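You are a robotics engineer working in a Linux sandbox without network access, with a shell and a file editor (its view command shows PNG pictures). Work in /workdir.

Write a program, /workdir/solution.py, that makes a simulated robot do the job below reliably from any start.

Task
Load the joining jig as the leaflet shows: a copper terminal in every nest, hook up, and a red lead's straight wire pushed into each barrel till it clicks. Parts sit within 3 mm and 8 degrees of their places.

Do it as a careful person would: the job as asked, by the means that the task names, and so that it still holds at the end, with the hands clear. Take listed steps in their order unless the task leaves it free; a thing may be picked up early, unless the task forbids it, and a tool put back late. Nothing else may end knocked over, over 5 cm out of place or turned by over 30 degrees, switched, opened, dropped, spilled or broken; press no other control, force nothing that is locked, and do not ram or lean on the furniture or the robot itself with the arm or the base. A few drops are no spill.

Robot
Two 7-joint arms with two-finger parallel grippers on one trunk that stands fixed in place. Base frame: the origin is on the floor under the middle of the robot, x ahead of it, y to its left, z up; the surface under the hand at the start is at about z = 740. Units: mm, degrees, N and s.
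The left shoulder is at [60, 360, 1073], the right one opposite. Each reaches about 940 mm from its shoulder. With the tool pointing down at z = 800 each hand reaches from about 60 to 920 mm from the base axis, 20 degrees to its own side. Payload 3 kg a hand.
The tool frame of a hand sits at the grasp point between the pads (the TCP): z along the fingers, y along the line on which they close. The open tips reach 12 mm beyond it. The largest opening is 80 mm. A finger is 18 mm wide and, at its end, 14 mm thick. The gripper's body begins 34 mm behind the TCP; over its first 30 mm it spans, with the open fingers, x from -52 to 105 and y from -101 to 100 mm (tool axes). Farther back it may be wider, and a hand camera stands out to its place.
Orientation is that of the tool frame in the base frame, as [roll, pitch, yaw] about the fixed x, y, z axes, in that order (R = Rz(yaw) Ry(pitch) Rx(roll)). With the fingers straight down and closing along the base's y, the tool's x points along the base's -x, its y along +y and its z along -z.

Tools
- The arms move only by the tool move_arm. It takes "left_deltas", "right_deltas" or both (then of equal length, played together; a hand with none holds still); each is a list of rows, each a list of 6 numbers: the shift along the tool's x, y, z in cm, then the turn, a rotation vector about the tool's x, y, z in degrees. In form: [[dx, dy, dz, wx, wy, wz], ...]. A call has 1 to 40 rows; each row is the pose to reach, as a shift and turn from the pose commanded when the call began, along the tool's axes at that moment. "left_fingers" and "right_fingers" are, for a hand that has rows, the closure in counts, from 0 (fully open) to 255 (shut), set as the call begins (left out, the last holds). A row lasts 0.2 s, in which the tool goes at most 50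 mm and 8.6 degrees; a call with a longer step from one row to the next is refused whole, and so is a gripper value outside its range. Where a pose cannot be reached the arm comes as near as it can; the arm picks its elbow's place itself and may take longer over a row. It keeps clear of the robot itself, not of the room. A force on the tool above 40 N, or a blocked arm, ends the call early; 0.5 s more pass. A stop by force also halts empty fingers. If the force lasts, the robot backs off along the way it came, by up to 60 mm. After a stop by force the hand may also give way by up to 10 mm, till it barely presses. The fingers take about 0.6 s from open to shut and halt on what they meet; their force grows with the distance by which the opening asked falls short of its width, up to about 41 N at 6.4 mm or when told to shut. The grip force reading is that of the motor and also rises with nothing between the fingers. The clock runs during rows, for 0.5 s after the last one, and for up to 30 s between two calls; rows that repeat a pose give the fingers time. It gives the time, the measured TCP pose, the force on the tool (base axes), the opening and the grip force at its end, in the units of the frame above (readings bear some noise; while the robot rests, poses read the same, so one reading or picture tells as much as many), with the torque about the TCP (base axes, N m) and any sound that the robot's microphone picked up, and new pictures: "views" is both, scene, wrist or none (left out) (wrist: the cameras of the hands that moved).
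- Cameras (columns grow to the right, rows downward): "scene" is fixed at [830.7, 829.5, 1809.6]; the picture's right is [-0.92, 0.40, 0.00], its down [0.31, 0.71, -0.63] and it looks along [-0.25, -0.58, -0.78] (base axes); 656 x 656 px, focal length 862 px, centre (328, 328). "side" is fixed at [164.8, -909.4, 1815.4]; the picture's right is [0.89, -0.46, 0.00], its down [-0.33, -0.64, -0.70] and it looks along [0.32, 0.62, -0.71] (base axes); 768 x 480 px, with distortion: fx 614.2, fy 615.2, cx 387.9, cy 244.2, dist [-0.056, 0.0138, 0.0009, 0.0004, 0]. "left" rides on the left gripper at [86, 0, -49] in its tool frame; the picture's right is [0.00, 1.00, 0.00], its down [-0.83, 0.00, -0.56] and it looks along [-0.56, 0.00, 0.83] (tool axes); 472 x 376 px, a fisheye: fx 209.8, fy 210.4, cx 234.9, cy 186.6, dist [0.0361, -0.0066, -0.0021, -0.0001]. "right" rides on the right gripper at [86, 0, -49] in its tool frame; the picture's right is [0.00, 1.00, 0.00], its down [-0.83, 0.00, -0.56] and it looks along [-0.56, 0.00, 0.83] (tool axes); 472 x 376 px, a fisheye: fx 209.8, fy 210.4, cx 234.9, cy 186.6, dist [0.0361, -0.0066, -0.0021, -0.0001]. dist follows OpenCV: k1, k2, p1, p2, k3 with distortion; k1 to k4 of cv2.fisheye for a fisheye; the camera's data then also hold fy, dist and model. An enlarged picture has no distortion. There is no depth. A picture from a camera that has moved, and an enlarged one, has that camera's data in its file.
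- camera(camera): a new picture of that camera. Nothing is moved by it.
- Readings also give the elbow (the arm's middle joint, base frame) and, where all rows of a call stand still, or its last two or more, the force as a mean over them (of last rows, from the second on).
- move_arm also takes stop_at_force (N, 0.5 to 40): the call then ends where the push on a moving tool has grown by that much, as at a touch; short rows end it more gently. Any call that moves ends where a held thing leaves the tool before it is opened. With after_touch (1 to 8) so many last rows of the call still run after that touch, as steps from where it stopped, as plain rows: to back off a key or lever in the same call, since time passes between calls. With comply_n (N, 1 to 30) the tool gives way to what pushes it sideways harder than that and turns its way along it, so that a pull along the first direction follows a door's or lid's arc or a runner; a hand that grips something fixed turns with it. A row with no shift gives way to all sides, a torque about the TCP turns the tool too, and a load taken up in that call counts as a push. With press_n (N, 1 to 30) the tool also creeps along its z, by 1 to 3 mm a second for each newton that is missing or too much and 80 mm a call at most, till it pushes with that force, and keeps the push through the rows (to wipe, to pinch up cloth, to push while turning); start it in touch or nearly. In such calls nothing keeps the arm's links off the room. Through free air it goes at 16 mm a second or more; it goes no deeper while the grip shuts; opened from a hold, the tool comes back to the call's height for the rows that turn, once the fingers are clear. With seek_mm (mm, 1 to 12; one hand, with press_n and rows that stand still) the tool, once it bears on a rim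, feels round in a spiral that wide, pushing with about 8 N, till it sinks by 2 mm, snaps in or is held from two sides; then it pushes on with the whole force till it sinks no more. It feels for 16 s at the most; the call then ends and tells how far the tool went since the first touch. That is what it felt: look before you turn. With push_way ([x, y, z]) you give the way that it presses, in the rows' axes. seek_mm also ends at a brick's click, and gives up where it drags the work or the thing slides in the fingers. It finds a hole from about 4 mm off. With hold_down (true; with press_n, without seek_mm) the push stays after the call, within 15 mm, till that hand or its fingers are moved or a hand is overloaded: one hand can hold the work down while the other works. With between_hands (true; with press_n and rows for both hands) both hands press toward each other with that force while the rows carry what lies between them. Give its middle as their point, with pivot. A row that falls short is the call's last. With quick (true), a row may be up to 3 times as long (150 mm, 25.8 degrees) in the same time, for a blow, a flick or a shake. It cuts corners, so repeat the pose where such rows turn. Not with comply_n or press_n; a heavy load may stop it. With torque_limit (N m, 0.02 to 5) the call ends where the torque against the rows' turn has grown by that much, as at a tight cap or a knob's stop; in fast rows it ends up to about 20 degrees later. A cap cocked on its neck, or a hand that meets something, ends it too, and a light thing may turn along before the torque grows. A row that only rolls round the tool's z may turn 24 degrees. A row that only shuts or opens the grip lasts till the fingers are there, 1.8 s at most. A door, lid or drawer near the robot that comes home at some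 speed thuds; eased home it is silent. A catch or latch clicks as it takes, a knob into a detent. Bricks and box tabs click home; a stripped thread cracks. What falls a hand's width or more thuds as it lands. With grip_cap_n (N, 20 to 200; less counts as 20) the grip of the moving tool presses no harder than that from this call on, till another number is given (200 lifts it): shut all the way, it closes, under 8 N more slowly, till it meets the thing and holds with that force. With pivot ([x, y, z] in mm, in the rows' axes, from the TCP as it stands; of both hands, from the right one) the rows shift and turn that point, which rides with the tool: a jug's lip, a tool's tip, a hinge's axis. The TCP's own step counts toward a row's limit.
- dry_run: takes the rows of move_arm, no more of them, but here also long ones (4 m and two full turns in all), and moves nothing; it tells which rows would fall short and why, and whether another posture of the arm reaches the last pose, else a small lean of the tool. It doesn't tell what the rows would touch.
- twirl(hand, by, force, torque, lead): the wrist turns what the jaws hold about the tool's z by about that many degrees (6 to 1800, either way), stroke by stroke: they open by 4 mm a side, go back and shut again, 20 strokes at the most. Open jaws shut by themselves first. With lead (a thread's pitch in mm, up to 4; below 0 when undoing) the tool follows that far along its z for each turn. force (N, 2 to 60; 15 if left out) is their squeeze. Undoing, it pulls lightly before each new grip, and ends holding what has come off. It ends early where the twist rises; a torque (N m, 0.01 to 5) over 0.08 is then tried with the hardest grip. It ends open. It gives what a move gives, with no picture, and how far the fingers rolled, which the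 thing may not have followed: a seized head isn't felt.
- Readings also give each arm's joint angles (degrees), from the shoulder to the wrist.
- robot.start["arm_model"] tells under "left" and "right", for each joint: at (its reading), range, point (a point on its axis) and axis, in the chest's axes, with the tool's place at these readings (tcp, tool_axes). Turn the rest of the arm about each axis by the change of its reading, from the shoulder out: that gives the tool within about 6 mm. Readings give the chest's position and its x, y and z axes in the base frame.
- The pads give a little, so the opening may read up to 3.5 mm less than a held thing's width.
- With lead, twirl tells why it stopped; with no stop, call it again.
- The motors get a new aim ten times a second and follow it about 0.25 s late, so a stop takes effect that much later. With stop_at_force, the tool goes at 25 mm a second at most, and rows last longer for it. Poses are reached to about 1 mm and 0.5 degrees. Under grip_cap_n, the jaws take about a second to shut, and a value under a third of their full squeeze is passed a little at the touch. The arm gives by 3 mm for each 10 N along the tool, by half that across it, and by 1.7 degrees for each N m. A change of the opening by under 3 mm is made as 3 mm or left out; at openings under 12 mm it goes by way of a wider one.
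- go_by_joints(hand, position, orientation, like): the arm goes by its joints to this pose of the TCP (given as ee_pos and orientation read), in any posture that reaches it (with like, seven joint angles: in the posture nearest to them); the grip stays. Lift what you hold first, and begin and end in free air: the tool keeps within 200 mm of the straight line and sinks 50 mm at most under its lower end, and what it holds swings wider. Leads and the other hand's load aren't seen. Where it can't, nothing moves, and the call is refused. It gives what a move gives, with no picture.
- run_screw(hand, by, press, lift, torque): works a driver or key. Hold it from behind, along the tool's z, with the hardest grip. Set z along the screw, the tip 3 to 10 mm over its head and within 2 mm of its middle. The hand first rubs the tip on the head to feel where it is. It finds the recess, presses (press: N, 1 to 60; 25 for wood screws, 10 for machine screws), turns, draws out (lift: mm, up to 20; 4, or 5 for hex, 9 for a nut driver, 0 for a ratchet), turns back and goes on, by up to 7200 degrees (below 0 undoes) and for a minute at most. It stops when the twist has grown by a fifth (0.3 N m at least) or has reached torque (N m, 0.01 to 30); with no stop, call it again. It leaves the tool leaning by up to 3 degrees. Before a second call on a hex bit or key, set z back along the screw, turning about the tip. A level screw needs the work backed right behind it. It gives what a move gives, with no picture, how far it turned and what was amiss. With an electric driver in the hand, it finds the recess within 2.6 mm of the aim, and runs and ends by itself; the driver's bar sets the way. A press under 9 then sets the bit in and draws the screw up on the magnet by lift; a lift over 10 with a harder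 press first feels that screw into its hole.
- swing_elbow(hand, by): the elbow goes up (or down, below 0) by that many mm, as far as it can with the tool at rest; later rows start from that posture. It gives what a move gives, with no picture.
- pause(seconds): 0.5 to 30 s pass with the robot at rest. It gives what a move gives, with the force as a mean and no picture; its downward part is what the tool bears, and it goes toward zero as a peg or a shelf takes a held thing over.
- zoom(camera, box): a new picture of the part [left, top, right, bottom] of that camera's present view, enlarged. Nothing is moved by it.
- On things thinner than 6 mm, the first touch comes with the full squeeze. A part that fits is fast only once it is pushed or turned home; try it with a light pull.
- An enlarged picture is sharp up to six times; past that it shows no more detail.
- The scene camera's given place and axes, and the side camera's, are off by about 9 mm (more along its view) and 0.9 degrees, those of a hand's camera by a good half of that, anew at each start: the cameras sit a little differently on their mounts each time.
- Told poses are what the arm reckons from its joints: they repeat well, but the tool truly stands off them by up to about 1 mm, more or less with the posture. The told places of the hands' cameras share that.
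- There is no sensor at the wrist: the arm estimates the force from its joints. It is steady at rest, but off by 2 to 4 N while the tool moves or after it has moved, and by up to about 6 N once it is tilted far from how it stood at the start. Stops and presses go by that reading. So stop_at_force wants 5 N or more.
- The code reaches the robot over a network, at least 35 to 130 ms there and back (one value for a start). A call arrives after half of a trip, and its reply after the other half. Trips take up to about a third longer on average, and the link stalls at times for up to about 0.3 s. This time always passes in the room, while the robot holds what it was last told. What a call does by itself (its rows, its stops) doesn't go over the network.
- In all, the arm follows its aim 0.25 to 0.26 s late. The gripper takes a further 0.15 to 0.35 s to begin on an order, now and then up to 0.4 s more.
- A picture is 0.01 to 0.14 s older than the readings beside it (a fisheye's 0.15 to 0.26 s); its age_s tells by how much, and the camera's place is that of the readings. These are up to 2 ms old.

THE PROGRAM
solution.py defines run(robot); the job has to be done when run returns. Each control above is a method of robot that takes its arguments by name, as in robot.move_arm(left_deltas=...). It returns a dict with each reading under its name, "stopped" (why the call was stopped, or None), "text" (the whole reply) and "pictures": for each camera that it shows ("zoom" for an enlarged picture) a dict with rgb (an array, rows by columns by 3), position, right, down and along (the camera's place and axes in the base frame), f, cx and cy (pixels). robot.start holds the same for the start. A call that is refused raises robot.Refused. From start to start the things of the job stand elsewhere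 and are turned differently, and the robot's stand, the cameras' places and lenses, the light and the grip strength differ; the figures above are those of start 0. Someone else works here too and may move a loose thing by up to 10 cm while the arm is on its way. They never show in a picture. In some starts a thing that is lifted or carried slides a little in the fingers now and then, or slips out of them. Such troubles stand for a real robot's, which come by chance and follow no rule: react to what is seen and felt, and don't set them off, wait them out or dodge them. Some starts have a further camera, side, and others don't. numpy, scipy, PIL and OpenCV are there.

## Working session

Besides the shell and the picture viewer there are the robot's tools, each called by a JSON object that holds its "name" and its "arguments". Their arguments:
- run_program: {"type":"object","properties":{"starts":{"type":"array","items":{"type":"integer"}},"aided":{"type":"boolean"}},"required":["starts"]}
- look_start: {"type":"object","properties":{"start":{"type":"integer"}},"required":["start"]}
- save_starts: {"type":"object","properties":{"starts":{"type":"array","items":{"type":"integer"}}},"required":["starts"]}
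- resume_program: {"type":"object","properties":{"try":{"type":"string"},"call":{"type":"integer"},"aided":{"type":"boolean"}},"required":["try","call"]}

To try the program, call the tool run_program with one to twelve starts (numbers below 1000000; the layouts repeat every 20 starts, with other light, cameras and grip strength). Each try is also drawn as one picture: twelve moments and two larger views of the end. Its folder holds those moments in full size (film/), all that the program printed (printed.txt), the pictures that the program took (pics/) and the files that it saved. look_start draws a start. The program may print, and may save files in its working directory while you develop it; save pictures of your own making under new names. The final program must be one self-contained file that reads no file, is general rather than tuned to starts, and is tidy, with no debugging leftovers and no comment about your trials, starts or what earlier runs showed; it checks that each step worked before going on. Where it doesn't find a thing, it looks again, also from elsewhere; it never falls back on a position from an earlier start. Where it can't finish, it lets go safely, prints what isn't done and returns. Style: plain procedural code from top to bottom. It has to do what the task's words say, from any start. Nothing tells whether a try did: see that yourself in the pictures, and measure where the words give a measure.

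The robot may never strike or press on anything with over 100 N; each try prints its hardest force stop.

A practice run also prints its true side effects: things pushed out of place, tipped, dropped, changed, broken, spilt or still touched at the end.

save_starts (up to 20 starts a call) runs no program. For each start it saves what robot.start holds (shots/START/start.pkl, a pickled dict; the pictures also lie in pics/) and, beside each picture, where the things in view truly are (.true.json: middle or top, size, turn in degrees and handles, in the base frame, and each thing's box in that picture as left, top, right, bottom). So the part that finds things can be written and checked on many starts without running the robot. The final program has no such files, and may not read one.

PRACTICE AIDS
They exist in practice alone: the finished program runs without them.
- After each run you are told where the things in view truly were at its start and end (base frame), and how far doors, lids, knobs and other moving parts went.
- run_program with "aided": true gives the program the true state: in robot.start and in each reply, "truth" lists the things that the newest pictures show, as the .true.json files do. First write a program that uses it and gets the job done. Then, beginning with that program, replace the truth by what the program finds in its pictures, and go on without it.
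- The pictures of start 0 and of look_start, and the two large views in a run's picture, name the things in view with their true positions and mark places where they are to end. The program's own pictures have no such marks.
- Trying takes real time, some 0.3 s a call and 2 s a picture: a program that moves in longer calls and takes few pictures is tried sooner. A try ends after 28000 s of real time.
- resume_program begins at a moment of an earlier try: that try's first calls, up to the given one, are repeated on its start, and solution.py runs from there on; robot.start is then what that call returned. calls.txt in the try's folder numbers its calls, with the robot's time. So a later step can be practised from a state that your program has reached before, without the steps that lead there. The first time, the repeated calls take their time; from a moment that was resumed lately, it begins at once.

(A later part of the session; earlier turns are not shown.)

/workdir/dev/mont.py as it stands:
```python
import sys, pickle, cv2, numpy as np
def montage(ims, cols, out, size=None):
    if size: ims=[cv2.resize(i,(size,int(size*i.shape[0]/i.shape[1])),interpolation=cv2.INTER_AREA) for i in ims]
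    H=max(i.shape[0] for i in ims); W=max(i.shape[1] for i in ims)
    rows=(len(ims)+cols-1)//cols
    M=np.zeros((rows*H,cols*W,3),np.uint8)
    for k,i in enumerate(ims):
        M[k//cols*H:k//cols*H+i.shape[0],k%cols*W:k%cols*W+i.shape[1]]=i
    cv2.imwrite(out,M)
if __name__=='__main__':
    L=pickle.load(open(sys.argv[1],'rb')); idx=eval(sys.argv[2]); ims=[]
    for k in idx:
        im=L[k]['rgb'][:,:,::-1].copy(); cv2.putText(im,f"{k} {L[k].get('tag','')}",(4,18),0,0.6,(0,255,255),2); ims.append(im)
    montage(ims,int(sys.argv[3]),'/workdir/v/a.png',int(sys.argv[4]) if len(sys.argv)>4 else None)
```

```bash
cd /workdir && cat dev/off.py && grep -n -v '^  #' runs/011_start0/log.txt | sed -n 1,260p | cut -c1-200
```

```text
"""offline helpers: load(run) -> pics; state(run,n) -> S, view; show(run, ns)"""
import sys, glob, pickle, os
sys.path.insert(0, '/workdir/dev')
from mont import montage
exec(''.join(open(f).read() for f in sorted(glob.glob('/workdir/src/[0-9]*.py'))) + open('/workdir/src/dev.py').read())
DEV.file = sys.stdout
def folder(run): a = str(run).split("_"); return sorted(glob.glob(f"/workdir/runs/{int(a[0]):03d}_start" + (a[1] if len(a) > 1 else "*")))[0]
_cache = {}
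def load(run):
    if run not in _cache:
        _cache[run] = (pickle.load(open(folder(run) + '/pics.pkl', 'rb')), sorted(glob.glob(folder(run) + '/pics/*_zoom.png'), key=lambda f: int(os.path.basename(f).split('_')[0])))
    return _cache[run]
def rgb(run, n): return cv2.imread(load(run)[1][n - 1])[:, :, ::-1].copy()
def state(run, n):
    p = load(run)[0][n - 1]; S = SimpleNamespace(**_copy.deepcopy(p['state'])); K = {k.name: k for k in KINDS}
    mk = lambda d: SimpleNamespace(**{**d, 'kind': K[d['kind']]})
    S.loose = [mk(d) for d in S.loose]; S.held = mk(S.held) if S.held else None
    S.heights = fixed_heights(S)
    return S, make_view(S, p['hand'], {**p['picture'], 'rgb': rgb(run, n)})
def dots(im, px, col=(0, 255, 255)):
    for q in np.asarray(px, float):
        if np.isfinite(q).all() and abs(q).max() < 3000: cv2.circle(im, (int(round(q[0])), int(round(q[1]))), 0, col, -1)
def drawn(run, n, last=3):
    im = rgb(run, n)[:, :, ::-1].copy(); f = load(run)[0][n - 1]['fits'][-last:] if last else []
    for (px, s), col in zip(f[::-1], [(0, 255, 255), (255, 255, 0), (255, 0, 255)]): dots(im, px, col)
    cv2.putText(im, f'{run}:{n} ' + ' '.join(f'{s:.2f}' for _, s in f), (4, 16), 0, 0.5, (255, 255, 255), 1)
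    return im
if __name__ == '__main__':
    run = sys.argv[1]; ns = eval(sys.argv[2])
    montage([drawn(run, n, int(sys.argv[5]) if len(sys.argv) > 5 else 2) for n in ns], int(sys.argv[3]), '/workdir/v/a.png', int(sys.argv[4]) if len(sys.argv) > 4 and int(sys.argv[4]) else None)
4:find_jig 0.93 [586.7 -26.1 749.4   0.1  -0.   -0. ] 0.72
5:mount left [  0.     0.24  -0.23   0.     0.    -0.01 586.79 -26.1  749.85   0.08  -0.    -0.  ] misfit 0.0
8:sight [-0.42  2.57 -3.95  0.02 -0.6  -0.42] 0.94
9:mount left [  0.03  -0.92  -4.15   0.35   0.3    0.54 581.18 -22.41 747.48  -0.02  -0.01   0.  ] misfit 0.8
12:sight [-4.73  0.66 -0.41  0.01  0.08 -0.28] 0.76
13:mount left [  3.28  -2.16  -5.01   0.4    0.32   0.69 579.14 -19.03 747.04  -0.04   0.03  -0.01] misfit 1.1
16:sight [-0.96  0.33 -0.06 -0.24  0.01 -0.43] 0.96
17:mount left [  2.09  -2.63  -5.3    0.11   0.57   0.57 579.46 -19.13 747.35   0.26   0.01  -0.07] misfit 1.9
20:sight [ 0.36 -0.48  0.2   0.02 -0.03  0.07] 0.9
21:mount left [  1.86  -2.21  -5.94  -0.03   0.66   0.58 579.89 -19.18 748.14   0.43   0.    -0.07] misfit 1.9
24:sight [ 0.67 -0.44 -0.1   0.06 -0.08  0.26] 0.95
25:mount left [  2.46  -2.42  -5.79   0.12   0.49   0.58 579.45 -19.24 747.84   0.22  -0.    -0.06] misfit 2.2
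33:mount left [  2.76  -1.14  -7.54   0.26   0.39   0.57 578.93 -19.25 750.03   0.05  -0.    -0.05] misfit 2.3
34:find_easel 0.89 [ 806.  -108.   740.    -4.5    0.     0. ]
38:find_jig 0.93 [587.7 -22.6 751.2   0.2  -0.   -0.4] 0.68
39:mount right [ -0.    -0.52   0.5    0.07   0.07   0.03 587.53 -21.95 750.32   0.16   0.    -0.  ] misfit 0.3
42:sight [-1.21  1.57 -3.75  0.09 -0.6  -0.42] 0.93
43:mount right [ -0.    -1.58  -3.9    0.16   0.48   0.6  580.51 -18.86 748.57   0.42  -0.01  -0.  ] misfit 0.9
46:sight [-3.18 -0.58 -1.85  0.04 -1.48  0.52] 0.63
47:mount right [ -3.64  -1.49  -3.82   0.54   0.86   0.92 579.79 -20.85 747.54   0.36  -0.08   0.14] misfit 5.8
50:sight [-3.12 -2.87 -0.06  0.09 -0.24  0.73] 0.96
51:mount right [  0.18  -3.81  -4.11   1.32   0.08   0.69 580.62 -21.17 746.98  -0.69  -0.15   0.2 ] misfit 7.2
54:sight [ 1.1  -0.02  0.57  0.04  0.07  0.36] 0.88
55:mount right [ -0.76  -1.72  -7.28   0.82   0.37   0.68 579.12 -21.12 750.89  -0.11  -0.15   0.21] misfit 7.6
58:sight [ 0.75 -0.15  0.17 -0.14  0.13 -0.08] 0.95
59:mount right [ -0.74  -2.27  -6.82   0.83   0.37   0.64 579.33 -21.15 750.29  -0.15  -0.15   0.2 ] misfit 7.6
68:mount right [ -0.78  -2.13  -7.02   0.81   0.38   0.64 579.27 -21.15 750.54  -0.13  -0.15   0.2 ] misfit 7.6
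72:recognise lead [ 495.8 -409.7  747.     1.2   -0.1    0.7] 1.0 0.88
74:recognise lead [ 514.8 -331.2  747.   -17.    -0.1   10. ] 0.99 0.93
76:recognise lead [ 517.2 -282.2  746.9   -4.3   -0.1   -4.2] 0.99 0.93
78:recognise lead [ 596.3 -415.5  747.   -37.8   -0.4    0.6] 0.99 0.93
80:recognise lead [ 596.  -274.   747.   -48.2   -0.2   -9. ] 0.99 0.97
82:recognise lead [ 667.6 -276.1  747.    20.7   -0.3    5.8] 0.99 0.96
84:recognise lead [ 669.8 -449.4  746.9   -5.3   -0.3    2.3] 0.98 0.94
86:recognise lead [ 676.  -339.2  746.9  -17.8   -0.3    1.1] 0.98 0.93
88:recognise lead [ 690.5 -212.   746.9   -7.4   -0.3   -0.8] 0.99 0.92
95:recognise terminal [431.2 198.9 745.6 -19.4  -0.1   0.1] 0.92 0.96
97:recognise terminal [498.2 250.5 745.6 -18.2   0.    0.1] 0.95 0.99
99:recognise terminal [533.6 367.7 745.5  43.5   0.2  -0.1] 0.9 0.92
101:recognise terminal [538.8 303.6 745.5 -21.2   0.2   0. ] 0.92 0.97
103:recognise terminal [572.1 225.4 745.5 -11.    0.1   0.1] 0.91 0.99
105:recognise terminal [648.8 262.2 745.5  28.1   0.1  -0.1] 0.88 0.91
107:recognise terminal [685.  323.3 745.5 -22.8  -0.    0.1] 0.87 0.98
109:recognise terminal [777.8 309.1 745.5  30.9   0.2  -0.1] 0.85 0.94
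111:recognise terminal [784.7 226.1 745.5 -26.4   0.3   0.1] 0.86 0.88
112:surveyed 18 loose, lost 0
113:PLAN terminal 0 left [778. 309. 746.  31.   0.  -0.] direct {'point': (10.1, 0, 4.5), 'turn': 0, 'pitch': 0, 'roll': 0, 'opening': 24.5}
116:sight_part terminal [ 3.39  0.29  0.06  0.75 -0.17  0.04] roll -0.0 1.0 0.91
122:held terminal [-0.51  0.15 -0.53  0.72 -0.3   1.17] 0.93
123:local_jig 0 [ 0.43 -0.09  0.09  0.07  0.    0.13] 0.93
129:local_jig 0 [ 0.38 -0.51  0.22  0.04  0.15  0.1 ] 0.96
130:sits terminal 0 [-0.1   0.2  -0.17  0.08 -0.46 -1.78] 0.81 0.9
131:PLAN lead 0 right [ 670. -449.  747.   -5.   -0.    2.] direct {'point': (0, 0, 0), 'turn': 0, 'pitch': 0, 'roll': 0, 'opening': 24.5}
135:sight_part lead [ 3.15 -1.71  0.08  0.18 -0.17 -1.79] roll 0.5 0.93 0.93
141:held lead [-0.44 -0.69  0.29  1.81 -1.68 -0.42] 0.89
142:local_jig 0 [-0.59 -0.56 -0.91 -0.02  0.01  0.14] 0.89
145:TROUBLE lead 0 the lead did not go down between the rails of station 1
150:held lead [-0.76 -0.17  0.11 -1.44  1.85 -0.45] 0.92
156:sight_part lead [ 0.38  0.02  0.09 -0.86 -0.18 -2.57] roll -2.6 0.87 0.94
157:PLAN lead 0 right [ 596. -416.  747.  -38.   -0.    1.] direct {'point': (0, 0, 0), 'turn': 0, 'pitch': 0, 'roll': 0, 'opening': 24.5}
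160:sight_part lead [ 1.28 -0.61  0.1   0.54 -0.21 -1.45] roll -0.9 0.96 0.96
166:held lead [-0.34 -0.53  0.16  1.42 -0.63 -0.27] 0.85
167:local_jig 0 [-0.52 -0.39 -1.17 -0.04  0.01  0.13] 0.92
170:TROUBLE lead 0 the lead did not go down between the rails of station 1
174:held lead [ 0.06 -0.49 -0.24 -0.82  0.46 -0.38] 0.88
180:sight_part lead [ 0.48  0.69  0.09 -1.08 -0.21 -4.07] roll -4.1 0.96 0.95
181:PLAN lead 0 right [ 676. -339.  747.  -18.   -0.    1.] direct {'point': (0, 0, 0), 'turn': 0, 'pitch': 0, 'roll': 0, 'opening': 24.5}
184:sight_part lead [ 1.38 -0.75  0.1   0.8  -0.2  -2.52] roll -1.4 0.96 0.94
190:held lead [-0.08 -0.42  0.13  1.28 -0.36  0.34] 0.83
191:local_jig 0 [-0.56 -0.34 -1.11 -0.02  0.03  0.14] 0.91
194:TROUBLE lead 0 the lead did not go down between the rails of station 1
199:held lead [-0.18 -0.41  0.13 -1.13  0.37  0.15] 0.88
205:sight_part lead [ 0.27  0.27  0.08 -1.02 -0.18 -3.66] roll -3.7 0.9 0.94
206:PLAN lead 0 right [ 496. -410.  747.    1.   -0.    1.] direct {'point': (0, 0, 0), 'turn': 0, 'pitch': 0, 'roll': 0, 'opening': 24.5}
209:sight_part lead [ 0.71 -1.14  0.09  0.26 -0.21 -0.26] roll 0.4 0.96 0.95
215:held lead [-0.27 -0.56  0.13  1.45 -0.41 -0.46] 0.87
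216:local_jig 0 [-0.56 -0.43 -0.96 -0.03  0.04  0.16] 0.91
221:push 1.5 -1.02 4.3 True
226:local_jig 0 [-0.44  0.14 -1.06 -0.01  0.07  0.12] 0.97
227:sits lead 0 [-0.61 -0.39  0.27  0.08  0.01 -2.66] 0.91 0.91
228:PLAN terminal 1 left [785. 226. 746. -26.   0.   0.] direct {'point': (10.1, 0, 4.5), 'turn': 0, 'pitch': 0, 'roll': 0, 'opening': 24.5}
233:gone terminal [784.7 226.1 745.5 -26.4   0.3   0.1]
240:recognise terminal [860.7 231.2 745.4 -24.1  -0.1   0.2] 0.88 0.97
241:surveyed 16 loose, lost 0
242:PLAN terminal 1 left [685. 323. 746. -23.  -0.   0.] direct {'point': (10.1, 0, 4.5), 'turn': 0, 'pitch': 0, 'roll': 0, 'opening': 24.5}
245:sight_part terminal [ 0.42  1.05 -0.03  0.08  0.06 -0.01] roll 0.1 0.99 0.89
251:held terminal [ 1.73  0.29 -0.4   0.76 -1.13  1.14] 0.94
252:TROUBLE terminal 1 the terminal has moved in the fingers
256:held terminal [ 0.25 -0.1  -0.42 -0.07  0.72 -0.85] 0.95
262:sight_part terminal [-1.03 -0.19  0.02  0.56 -0.07 -0.05] roll -0.1 0.99 0.91
263:PLAN terminal 1 left [534. 368. 746.  43.   0.  -0.] direct {'point': (10.1, 0, 4.5), 'turn': 0, 'pitch': 0, 'roll': 0, 'opening': 24.5}
266:sight_part terminal [ 1.42  0.94  0.03  0.67 -0.1   0.06] roll -0.1 1.0 0.91
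272:held terminal [ 0.29 -0.   -0.39  0.43 -0.5   0.44] 0.9
273:local_jig 1 [ 0.33  0.16 -0.19  0.03  0.06  0.07] 0.93
279:local_jig 1 [ 0.67 -0.72 -0.09 -0.    0.14  0.  ] 0.96
280:sits terminal 1 [-0.16  0.09 -0.21 -0.4  -0.61  0.79] 0.81 0.9
281:PLAN terminal 2 left [649. 262. 746.  28.   0.  -0.] direct {'point': (10.1, 0, 4.5), 'turn': 0, 'pitch': 0, 'roll': 0, 'opening': 24.5}
284:sight_part terminal [ 1.61 -0.11  0.03  0.92 -0.1   0.01] roll -0.1 1.0 0.91
290:held terminal [ 0.48  0.08 -0.47 -0.29 -0.96  0.28] 0.92
291:local_jig 2 [ 0.32  0.13 -0.29 -0.02  0.03  0.07] 0.94
297:local_jig 2 [ 0.67 -0.58 -0.31 -0.05  0.18 -0.  ] 0.97
298:sits terminal 2 [-0.13  0.11 -0.19 -0.68 -1.29  0.4 ] 0.85 0.9
299:PLAN terminal 3 left [539. 304. 746. -21.   0.   0.] direct {'point': (10.1, 0, 4.5), 'turn': 0, 'pitch': 0, 'roll': 0, 'opening': 24.5}
302:sight_part terminal [ 1.77 -0.44 -0.    0.09 -0.   -0.03] roll 0.0 1.0 0.9
308:held terminal [-0.87 -0.12 -0.52  0.35 -0.88 -0.86] 0.91
309:local_jig 3 [ 0.26  0.36 -0.51 -0.03  0.01  0.04] 0.94
315:local_jig 3 [ 0.42 -0.56 -0.   -0.02  0.17  0.02] 0.97
316:sits terminal 3 [-0.02  0.06 -0.17 -0.38 -1.18  0.33] 0.85 0.89
317:PLAN terminal 4 left [572. 225. 746. -11.   0.   0.] direct {'point': (10.1, 0, 4.5), 'turn': 0, 'pitch': 0, 'roll': 0, 'opening': 24.5}
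320:sight_part terminal [ 0.99 -0.81  0.01  0.44 -0.06 -0.01] roll 0.1 1.0 0.9
326:held terminal [-0.06  0.27 -0.46 -0.65  0.47  0.92] 0.89
327:local_jig 4 [ 1.07  0.16 -0.36 -0.    0.06  0.06] 0.95
333:local_jig 4 [ 0.73 -0.63 -0.29 -0.07  0.17  0.  ] 0.97
334:sits terminal 4 [ 0.39  0.41 -0.19  0.54 -1.51  1.43] 0.8 0.89
335:PLAN terminal 5 left [498. 250. 746. -18.   0.   0.] direct {'point': (10.1, 0, 4.5), 'turn': 0, 'pitch': 0, 'roll': 0, 'opening': 24.5}
338:sight_part terminal [ 1.55 -0.03  0.01  0.09 -0.03  0.01] roll 0.1 1.0 0.9
344:held terminal [-0.42  0.17 -0.59 -0.23 -0.01  0.46] 0.91
345:local_jig 5 [ 0.41 -0.04 -0.53 -0.01  0.06  0.08] 0.94
351:local_jig 5 [ 0.39 -0.58 -0.44 -0.04  0.19  0.03] 0.97
352:sits terminal 5 [-0.17  0.17 -0.13 -0.05 -1.24  1.17] 0.82 0.9
353:PLAN terminal 6 left [431. 199. 746. -19.  -0.   0.] direct {'point': (10.1, 0, 4.5), 'turn': 0, 'pitch': 0, 'roll': 0, 'opening': 24.5}
356:sight_part terminal [ 0.5  -0.48  0.01  0.33 -0.06  0.04] roll 0.2 1.0 0.9
362:held terminal [-0.52  0.2  -0.46 -0.66 -0.15  0.58] 0.93
363:local_jig 6 [ 0.37 -0.24 -0.22 -0.03  0.09  0.05] 0.94
366:TROUBLE terminal 6 the terminal did not go down into nest 7
370:held terminal [ 0.57  0.02 -0.46 -0.04  1.11 -0.23] 0.99
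376:sight_part terminal [-0.72  0.11  0.01  0.08 -0.04  0.  ] roll 0.0 1.0 0.91
377:PLAN terminal 6 left [374.  58. 746.   1.  -0.  -0.] direct {'point': (10.1, 0, 4.5), 'turn': 0, 'pitch': 0, 'roll': 0, 'opening': 24.5}
380:sight_part terminal [ 0.32 -0.19  0.02 -0.03 -0.08  0.05] roll -0.0 1.0 0.91
386:held terminal [-0.22 -0.01 -0.27  0.39  0.43 -0.3 ] 0.92
387:local_jig 6 [ 0.29 -0.07 -0.65 -0.02  0.13  0.09] 0.95
393:local_jig 6 [ 0.49 -0.6  -0.49 -0.03  0.18  0.02] 0.96
394:sits terminal 6 [ 0.37  0.11 -0.14 -0.43 -1.39  0.79] 0.85 0.9
395:PLAN terminal 7 left [ 454. -101.  746.    0.   -0.    0.] direct {'point': (10.1, 0, 4.5), 'turn': 0, 'pitch': 0, 'roll': 0, 'opening': 24.5}
398:sight_part terminal [-0.61 -0.38  0.   -0.09 -0.02  0.  ] roll 0.0 1.0 0.91
405:held terminal [ 1.8   0.37 -0.45 -0.62 -0.29  1.44] 0.93
406:TROUBLE terminal 7 the terminal has moved in the fingers
410:held terminal [ 0.3  -0.07 -0.38 -0.05  0.61 -0.7 ] 0.99
416:sight_part terminal [-0.58 -0.03  0.03  0.04 -0.1  -0.01] roll -0.0 1.0 0.91
417:PLAN terminal 7 left [ 454. -141.  746.   -0.   -0.   -0.] direct {'point': (10.1, 0, 4.5), 'turn': 0, 'pitch': 0, 'roll': 0, 'opening': 24.5}
420:sight_part terminal [-0.19  0.41  0.02  0.14 -0.07 -0.01] roll -0.0 1.0 0.91
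426:held terminal [-0.36  0.03 -0.52 -0.01  0.84  0.13] 0.92
427:local_jig 7 [ 0.18 -0.99 -0.25  0.    0.14 -0.01] 0.96
433:local_jig 7 [ 0.4  -0.63 -0.06 -0.03  0.17 -0.01] 0.97
434:sits terminal 7 [ 0.3  -0.08 -0.03  0.7  -1.49 -0.5 ] 0.77 0.9
435:PLAN terminal 8 left [861. 231. 745. -24.  -0.   0.] relay {'point': (-12, 0, 0), 'turn': 0, 'pitch': -10, 'roll': 0, 'opening': 24.5}
439:sight_part terminal [ 0.85 -0.65  0.01  0.22  0.08 -0.11] roll 0.1 0.98 0.91
445:held terminal [-0.21  0.05  0.01  0.03  1.23 -0.81] 0.94
451:sight_part terminal [-0.6  -0.01 -0.04  0.79  0.2   0.01] roll 0.0 0.95 0.9
452:PLAN terminal 8 right [ 452. -181.  746.    0.    0.    0.] direct {'point': (10.1, 0, 4.5), 'turn': 0, 'pitch': 0, 'roll': 0, 'opening': 24.5}
456:sight_part terminal [ 2.34 -0.87  0.07 -0.11 -0.2   0.04] roll 0.0 1.0 0.9
462:held terminal [-0.18 -0.27 -0.08  0.46 -0.53 -0.75] 0.92
463:local_jig 8 [ 0.31  0.22  0.56 -0.08  0.12 -0.1 ] 0.97
466:TROUBLE terminal 8 the terminal did not go down into nest 9
470:held terminal [-0.25 -0.44 -0.31 -0.44  1.91 -1.18] 0.99
476:sight_part terminal [-0.63  0.31  0.04 -0.52 -0.13  0.01] roll 0.0 1.0 0.9
477:PLAN terminal 8 right [ 453. -182.  746.   -1.   -0.    0.] direct {'point': (10.1, 0, 4.5), 'turn': 0, 'pitch': 0, 'roll': 0, 'opening': 24.5}
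480:sight_part terminal [-0.58 -0.65 -0.02 -0.02  0.02  0.03] roll 0.0 1.0 0.88
486:held terminal [ 0.56 -0.14 -0.17 -0.13  0.19  0.33] 0.85
487:local_jig 8 [ 0.25 -0.28 -0.17 -0.08  0.14 -0.12] 0.97
493:local_jig 8 [ 0.51  0.18  0.44 -0.09  0.21 -0.05] 0.98
494:sits terminal 8 [-0.09 -0.07 -0.16 -1.07 -0.71  1.57] 0.83 0.91
495:PLAN lead 1 right [ 690. -212.  747.   -7.   -0.   -1.] direct {'point': (0, 0, 0), 'turn': 0, 'pitch': 0, 'roll': 0, 'opening': 24.5}
498:sight_part lead [ 0.31 -0.56  0.1   1.26 -0.23 -0.74] roll -1.5 0.96 0.97
504:held lead [ 0.09 -0.38  0.15  1.19 -1.01  0.14] 0.82
505:local_jig 1 [ 0.01 -0.34 -0.93 -0.09  0.06  0.06] 0.97
510:push 1.5 -1.78 4.9 False
512:push 3.0 -0.58 6.4 True
517:local_jig 1 [-0.59 -0.05 -1.02 -0.03  0.07  0.01] 0.97
518:sits lead 1 [-0.73  0.22  0.24 -0.51 -0.26 -4.12] 0.94 0.91
519:PLAN lead 2 right [ 517. -282.  747.   -4.   -0.   -4.] direct {'point': (0, 0, 0), 'turn': 0, 'pitch': 0, 'roll': 0, 'opening': 24.5}
522:sight_part lead [ 0.59 -1.24  0.09  0.76 -0.22  2.91] roll -1.3 0.94 0.94
528:held lead [ 0.03 -0.46  0.21  1.08 -1.54  0.29] 0.86
529:local_jig 2 [-0.02 -0.39 -1.1  -0.09  0.06  0.05] 0.95
532:TROUBLE lead 2 the lead did not go down between the rails of station 3
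537:held lead [-0.58 -0.39 -0.09 -0.69  1.12  0.22] 0.88
543:sight_part lead [ 0.94 -0.33  0.07 -0.76 -0.13  0.65] roll 0.7 0.96 0.93
544:PLAN lead 2 right [454.  39. 747.  -2.  -0.  -4.] direct {'point': (0, 0, 0), 'turn': 0, 'pitch': 0, 'roll': 0, 'opening': 24.5}
547:sight_part lead [-0.05 -0.27  0.1   0.46 -0.25 -0.2 ] roll -3.9 0.97 0.95
553:held lead [-0.16 -0.4   0.15  1.05 -0.78  0.51] 0.85
554:local_jig 2 [-0.51 -0.1  -1.31 -0.1   0.04  0.03] 0.94
557:TROUBLE lead 2 the lead did not go down between the rails of station 3
561:held lead [-0.41 -0.61  0.   -0.91  0.47  0.01] 0.87
567:sight_part lead [ 1.35 -0.42  0.08 -0.47 -0.15  0.13] roll 0.1 0.95 0.94
568:PLAN lead 2 right [455. 119. 747.  -3.  -0.  -3.] direct {'point': (0, 0, 0), 'turn': 0, 'pitch': 0, 'roll': 0, 'opening': 24.5}
571:sight_part lead [-0.18  0.36  0.08  0.19 -0.16  0.15] roll -2.4 0.95 0.94
577:held lead [-0.58 -0.51  0.14  1.44 -0.19  0.25] 0.85
578:local_jig 2 [-0.38 -0.22 -1.07 -0.06  0.04  0.03] 0.94
583:push 1.5 -1.75 10.5 False
585:push 3.0 -0.85 9.9 True
590:local_jig 2 [-0.21  0.33 -0.81 -0.02  0.07  0.03] 0.97
591:sits lead 2 [-0.55  0.31  0.31 -0.48 -0.57 -3.62] 0.93 0.91
592:PLAN lead 3 right [375.  59. 747.  -2.  -0.   1.] direct {'point': (0, 0, 0), 'turn': 0, 'pitch': 0, 'roll': 0, 'opening': 24.5}
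595:sight_part lead [-0.18  0.07  0.09  0.17 -0.19  0.17] roll 0.8 0.97 0.94
601:held lead [-0.25 -0.6   0.21  1.61 -1.4   0.24] 0.87
602:local_jig 3 [ 0.03 -0.64 -0.8  -0.16  0.05  0.1 ] 0.93
605:TROUBLE lead 3 the lead did not go down between the rails of station 4
609:held lead [-0.33 -0.3   0.1  -1.27  1.22 -0.09] 0.89
615:sight_part lead [ 0.19  0.15  0.1  -0.39 -0.22 -2.3 ] roll -2.3 0.96 0.94
616:PLAN lead 3 right [375. 139. 747.  -2.  -0.  -4.] direct {'point': (0, 0, 0), 'turn': 0, 'pitch': 0, 'roll': 0, 'opening': 24.5}
619:sight_part lead [ 0.61 -0.77  0.1   0.3  -0.23  0.86] roll -3.2 0.97 0.95
625:held lead [-0.14 -0.41  0.16  1.17 -0.87  0.46] 0.83
626:local_jig 3 [ 0.07 -0.33 -0.78 -0.14  0.07  0.06] 0.94
629:TROUBLE lead 3 the lead did not go down between the rails of station 4
633:held lead [-1.13 -0.31 -0.08 -0.67  0.53  0.2 ] 0.87
639:sight_part lead [ 0.92 -0.24  0.07 -0.91 -0.11  0.28] roll 0.3 0.94 0.93
640:PLAN lead 3 right [453. -41. 747.  -2.  -0.  -2.] direct {'point': (0, 0, 0), 'turn': 0, 'pitch': 0, 'roll': 0, 'opening': 24.5}
643:sight_part lead [ 0.26 -0.76  0.1  -0.22 -0.21 -0.1 ] roll -2.4 0.95 0.95
649:held lead [-0.4  -0.48  0.14  1.6  -1.56  0.25] 0.83
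650:local_jig 3 [-0.06 -0.29 -0.87 -0.12  0.06  0.07] 0.93
653:TROUBLE lead 3 the lead did not go down between the rails of station 4
657:held lead [-1.   -0.42 -0.1  -1.28  1.25  1.06] 0.9
663:sight_part lead [ 1.71  1.34  0.08 -0.63 -0.15 -4.49] roll -4.5 0.94 0.93
664:PLAN lead 3 right [455.  38. 747.  -2.  -0.   0.] direct {'point': (0, 0, 0), 'turn': 0, 'pitch': 0, 'roll': 0, 'opening': 24.5}
667:sight_part lead [-0.53  0.12  0.09  0.21 -0.2   1.3 ] roll 1.4 0.97 0.94
673:held lead [-0.46 -0.48  0.13  1.39  0.23  0.07] 0.83
674:local_jig 3 [ 0.06 -0.51 -0.67 -0.14  0.06  0.07] 0.93
679:push 1.5 -1.76 7.0 False
681:push 3.0 -1.06 7.8 True
686:local_jig 3 [-0.36  0.27 -0.46 -0.01  0.09  0.04] 0.97
687:sits lead 3 [-0.72 -0.14  0.23 -0.19  0.7  -4.45] 0.91 0.91
688:PLAN lead 4 right [374.  19. 747.  -2.  -0.   0.] direct {'point': (0, 0, 0), 'turn': 0, 'pitch': 0, 'roll': 0, 'opening': 24.5}
691:sight_part lead [ 0.05  0.28  0.07 -0.64 -0.16 -0.85] roll -0.6 0.9 0.93
697:held lead [-0.97 -0.57  0.15  1.72 -0.77  0.44] 0.87
698:local_jig 4 [-0.24 -0.37 -0.79 -0.06  0.04  0.04] 0.93
703:push 1.5 -0.79 4.0 True
708:local_jig 4 [-0.19  0.06 -0.69  0.01  0.07  0.03] 0.97
709:sits lead 4 [-0.72 -0.15  0.2  -0.23  0.42 -4.76] 0.91 0.92
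710:PLAN lead 5 right [455. -40. 747.  -2.  -0.  -4.] direct {'point': (0, 0, 0), 'turn': 0, 'pitch': 0, 'roll': 0, 'opening': 24.5}
713:sight_part lead [ 0.56 -0.85  0.07 -0.07 -0.19 -0.41] roll -4.9 0.96 0.93
719:held lead [-0.92 -0.29  0.19  0.92 -2.55  0.69] 0.87
720:local_jig 5 [-0.2  -0.16 -0.92 -0.1   0.04  0.05] 0.93
723:TROUBLE lead 5 the lead did not go down between the rails of station 6
728:held lead [-0.76 -0.29  0.09 -0.52  1.81  1.09] 0.89
734:sight_part lead [ 0.45 -2.4   0.09 -0.17 -0.21 22.38] roll 22.4 0.96 0.93
735:PLAN lead 5 right [ 668. -276.  747.   21.   -0.    6.] relay {'point': (0, 0, 0), 'turn': 0, 'pitch': 0, 'roll': 0, 'opening': 24.5}
738:sight_part lead [ 0.65 -0.6   0.1  -1.   -0.18 -7.  ] roll -1.2 0.97 0.96
744:held lead [-0.24 -0.9   0.22  0.55  0.35  0.29] 0.85
750:sight_part lead [  0.58   1.     0.08  -0.97  -0.15 -14.7 ] roll -14.7 0.94 0.93
751:PLAN lead 5 right [ 596. -274.  747.  -48.   -0.   -9.] relay {'point': (0, 0, 0), 'turn': 0, 'pitch': 0, 'roll': 0, 'opening': 24.5}
754:sight_part lead [ 0.15 -1.02  0.09  1.51 -0.2   8.47] roll -0.5 0.93 0.96
760:held lead [-0.49 -0.74 -0.06  1.21 -0.02 -0.41] 0.86
766:sight_part lead [ 0.78 -3.68  0.1  -1.47 -0.34 28.23] roll 28.2 0.92 0.92
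767:PLAN lead 5 right [ 515. -331.  747.  -17.   -0.   10.] relay {'point': (0, 0, 0), 'turn': 0, 'pitch': 0, 'roll': 7, 'opening': 24.5}
770:sight_part lead [ -0.43  -1.14   0.1   -0.46  -0.21 -11.66] roll -1.6 0.97 0.96
776:held lead [ 0.38 -0.8  -0.07  0.37 -0.27 -0.64] 0.79
785:recognise lead [375.3 -61.2 747.4  -1.2  -0.3  -7. ] 0.9 0.74
786:PLAN lead 5 right [375. -61. 747.  -1.  -0.  -7.] relay {'point': (0, 0, 0), 'turn': 0, 'pitch': 0, 'roll': 0, 'opening': 24.5}
789:sight_part lead [-0.31 -0.67  0.1   0.87 -0.2  -3.31] roll -10.3 0.98 0.95
795:held lead [-1.73 -0.6  -0.17  0.47 -0.17  1.53] 0.83
801:sight_part lead [ 1.65 -1.23  0.09 -0.17 -0.19 15.23] roll 15.2 0.96 0.94
802:PLAN lead 5 right [ 454. -142.  747.   -0.   -0.  -15.] relay {'point': (0, 0, 0), 'turn': 0, 'pitch': 0, 'roll': -7, 'opening': 24.5}
805:sight_part lead [ 0.59 -0.29  0.09  0.25 -0.2  -0.49] roll -15.2 0.97 0.94
811:held lead [-1.27 -0.96 -0.28 -0.13 -1.42 -0.69] 0.84
817:sight_part lead [  0.91   3.56   0.09  -0.17  -0.2  -12.45] roll -12.5 0.97 0.95
818:PLAN lead 5 right [374. -63. 747.   0.  -0.  15.] relay {'point': (0, 0, 0), 'turn': 0, 'pitch': 0, 'roll': 7, 'opening': 24.5}
821:sight_part lead [ 0.41 -0.14  0.1  -0.36 -0.22  1.12] roll 16.4 0.92 0.95
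827:held lead [-0.15 -0.64  0.25  0.75 -0.43 -2.46] 0.81
833:sight_part lead [ 0.42 -1.23  0.07 -0.82 -0.09  3.5 ] roll 3.5 0.91 0.93
834:PLAN lead 5 right [374. -63. 747.  -0.  -0.   3.] direct {'point': (0, 0, 0), 'turn': 0, 'pitch': 0, 'roll': 0, 'opening': 24.5}
```

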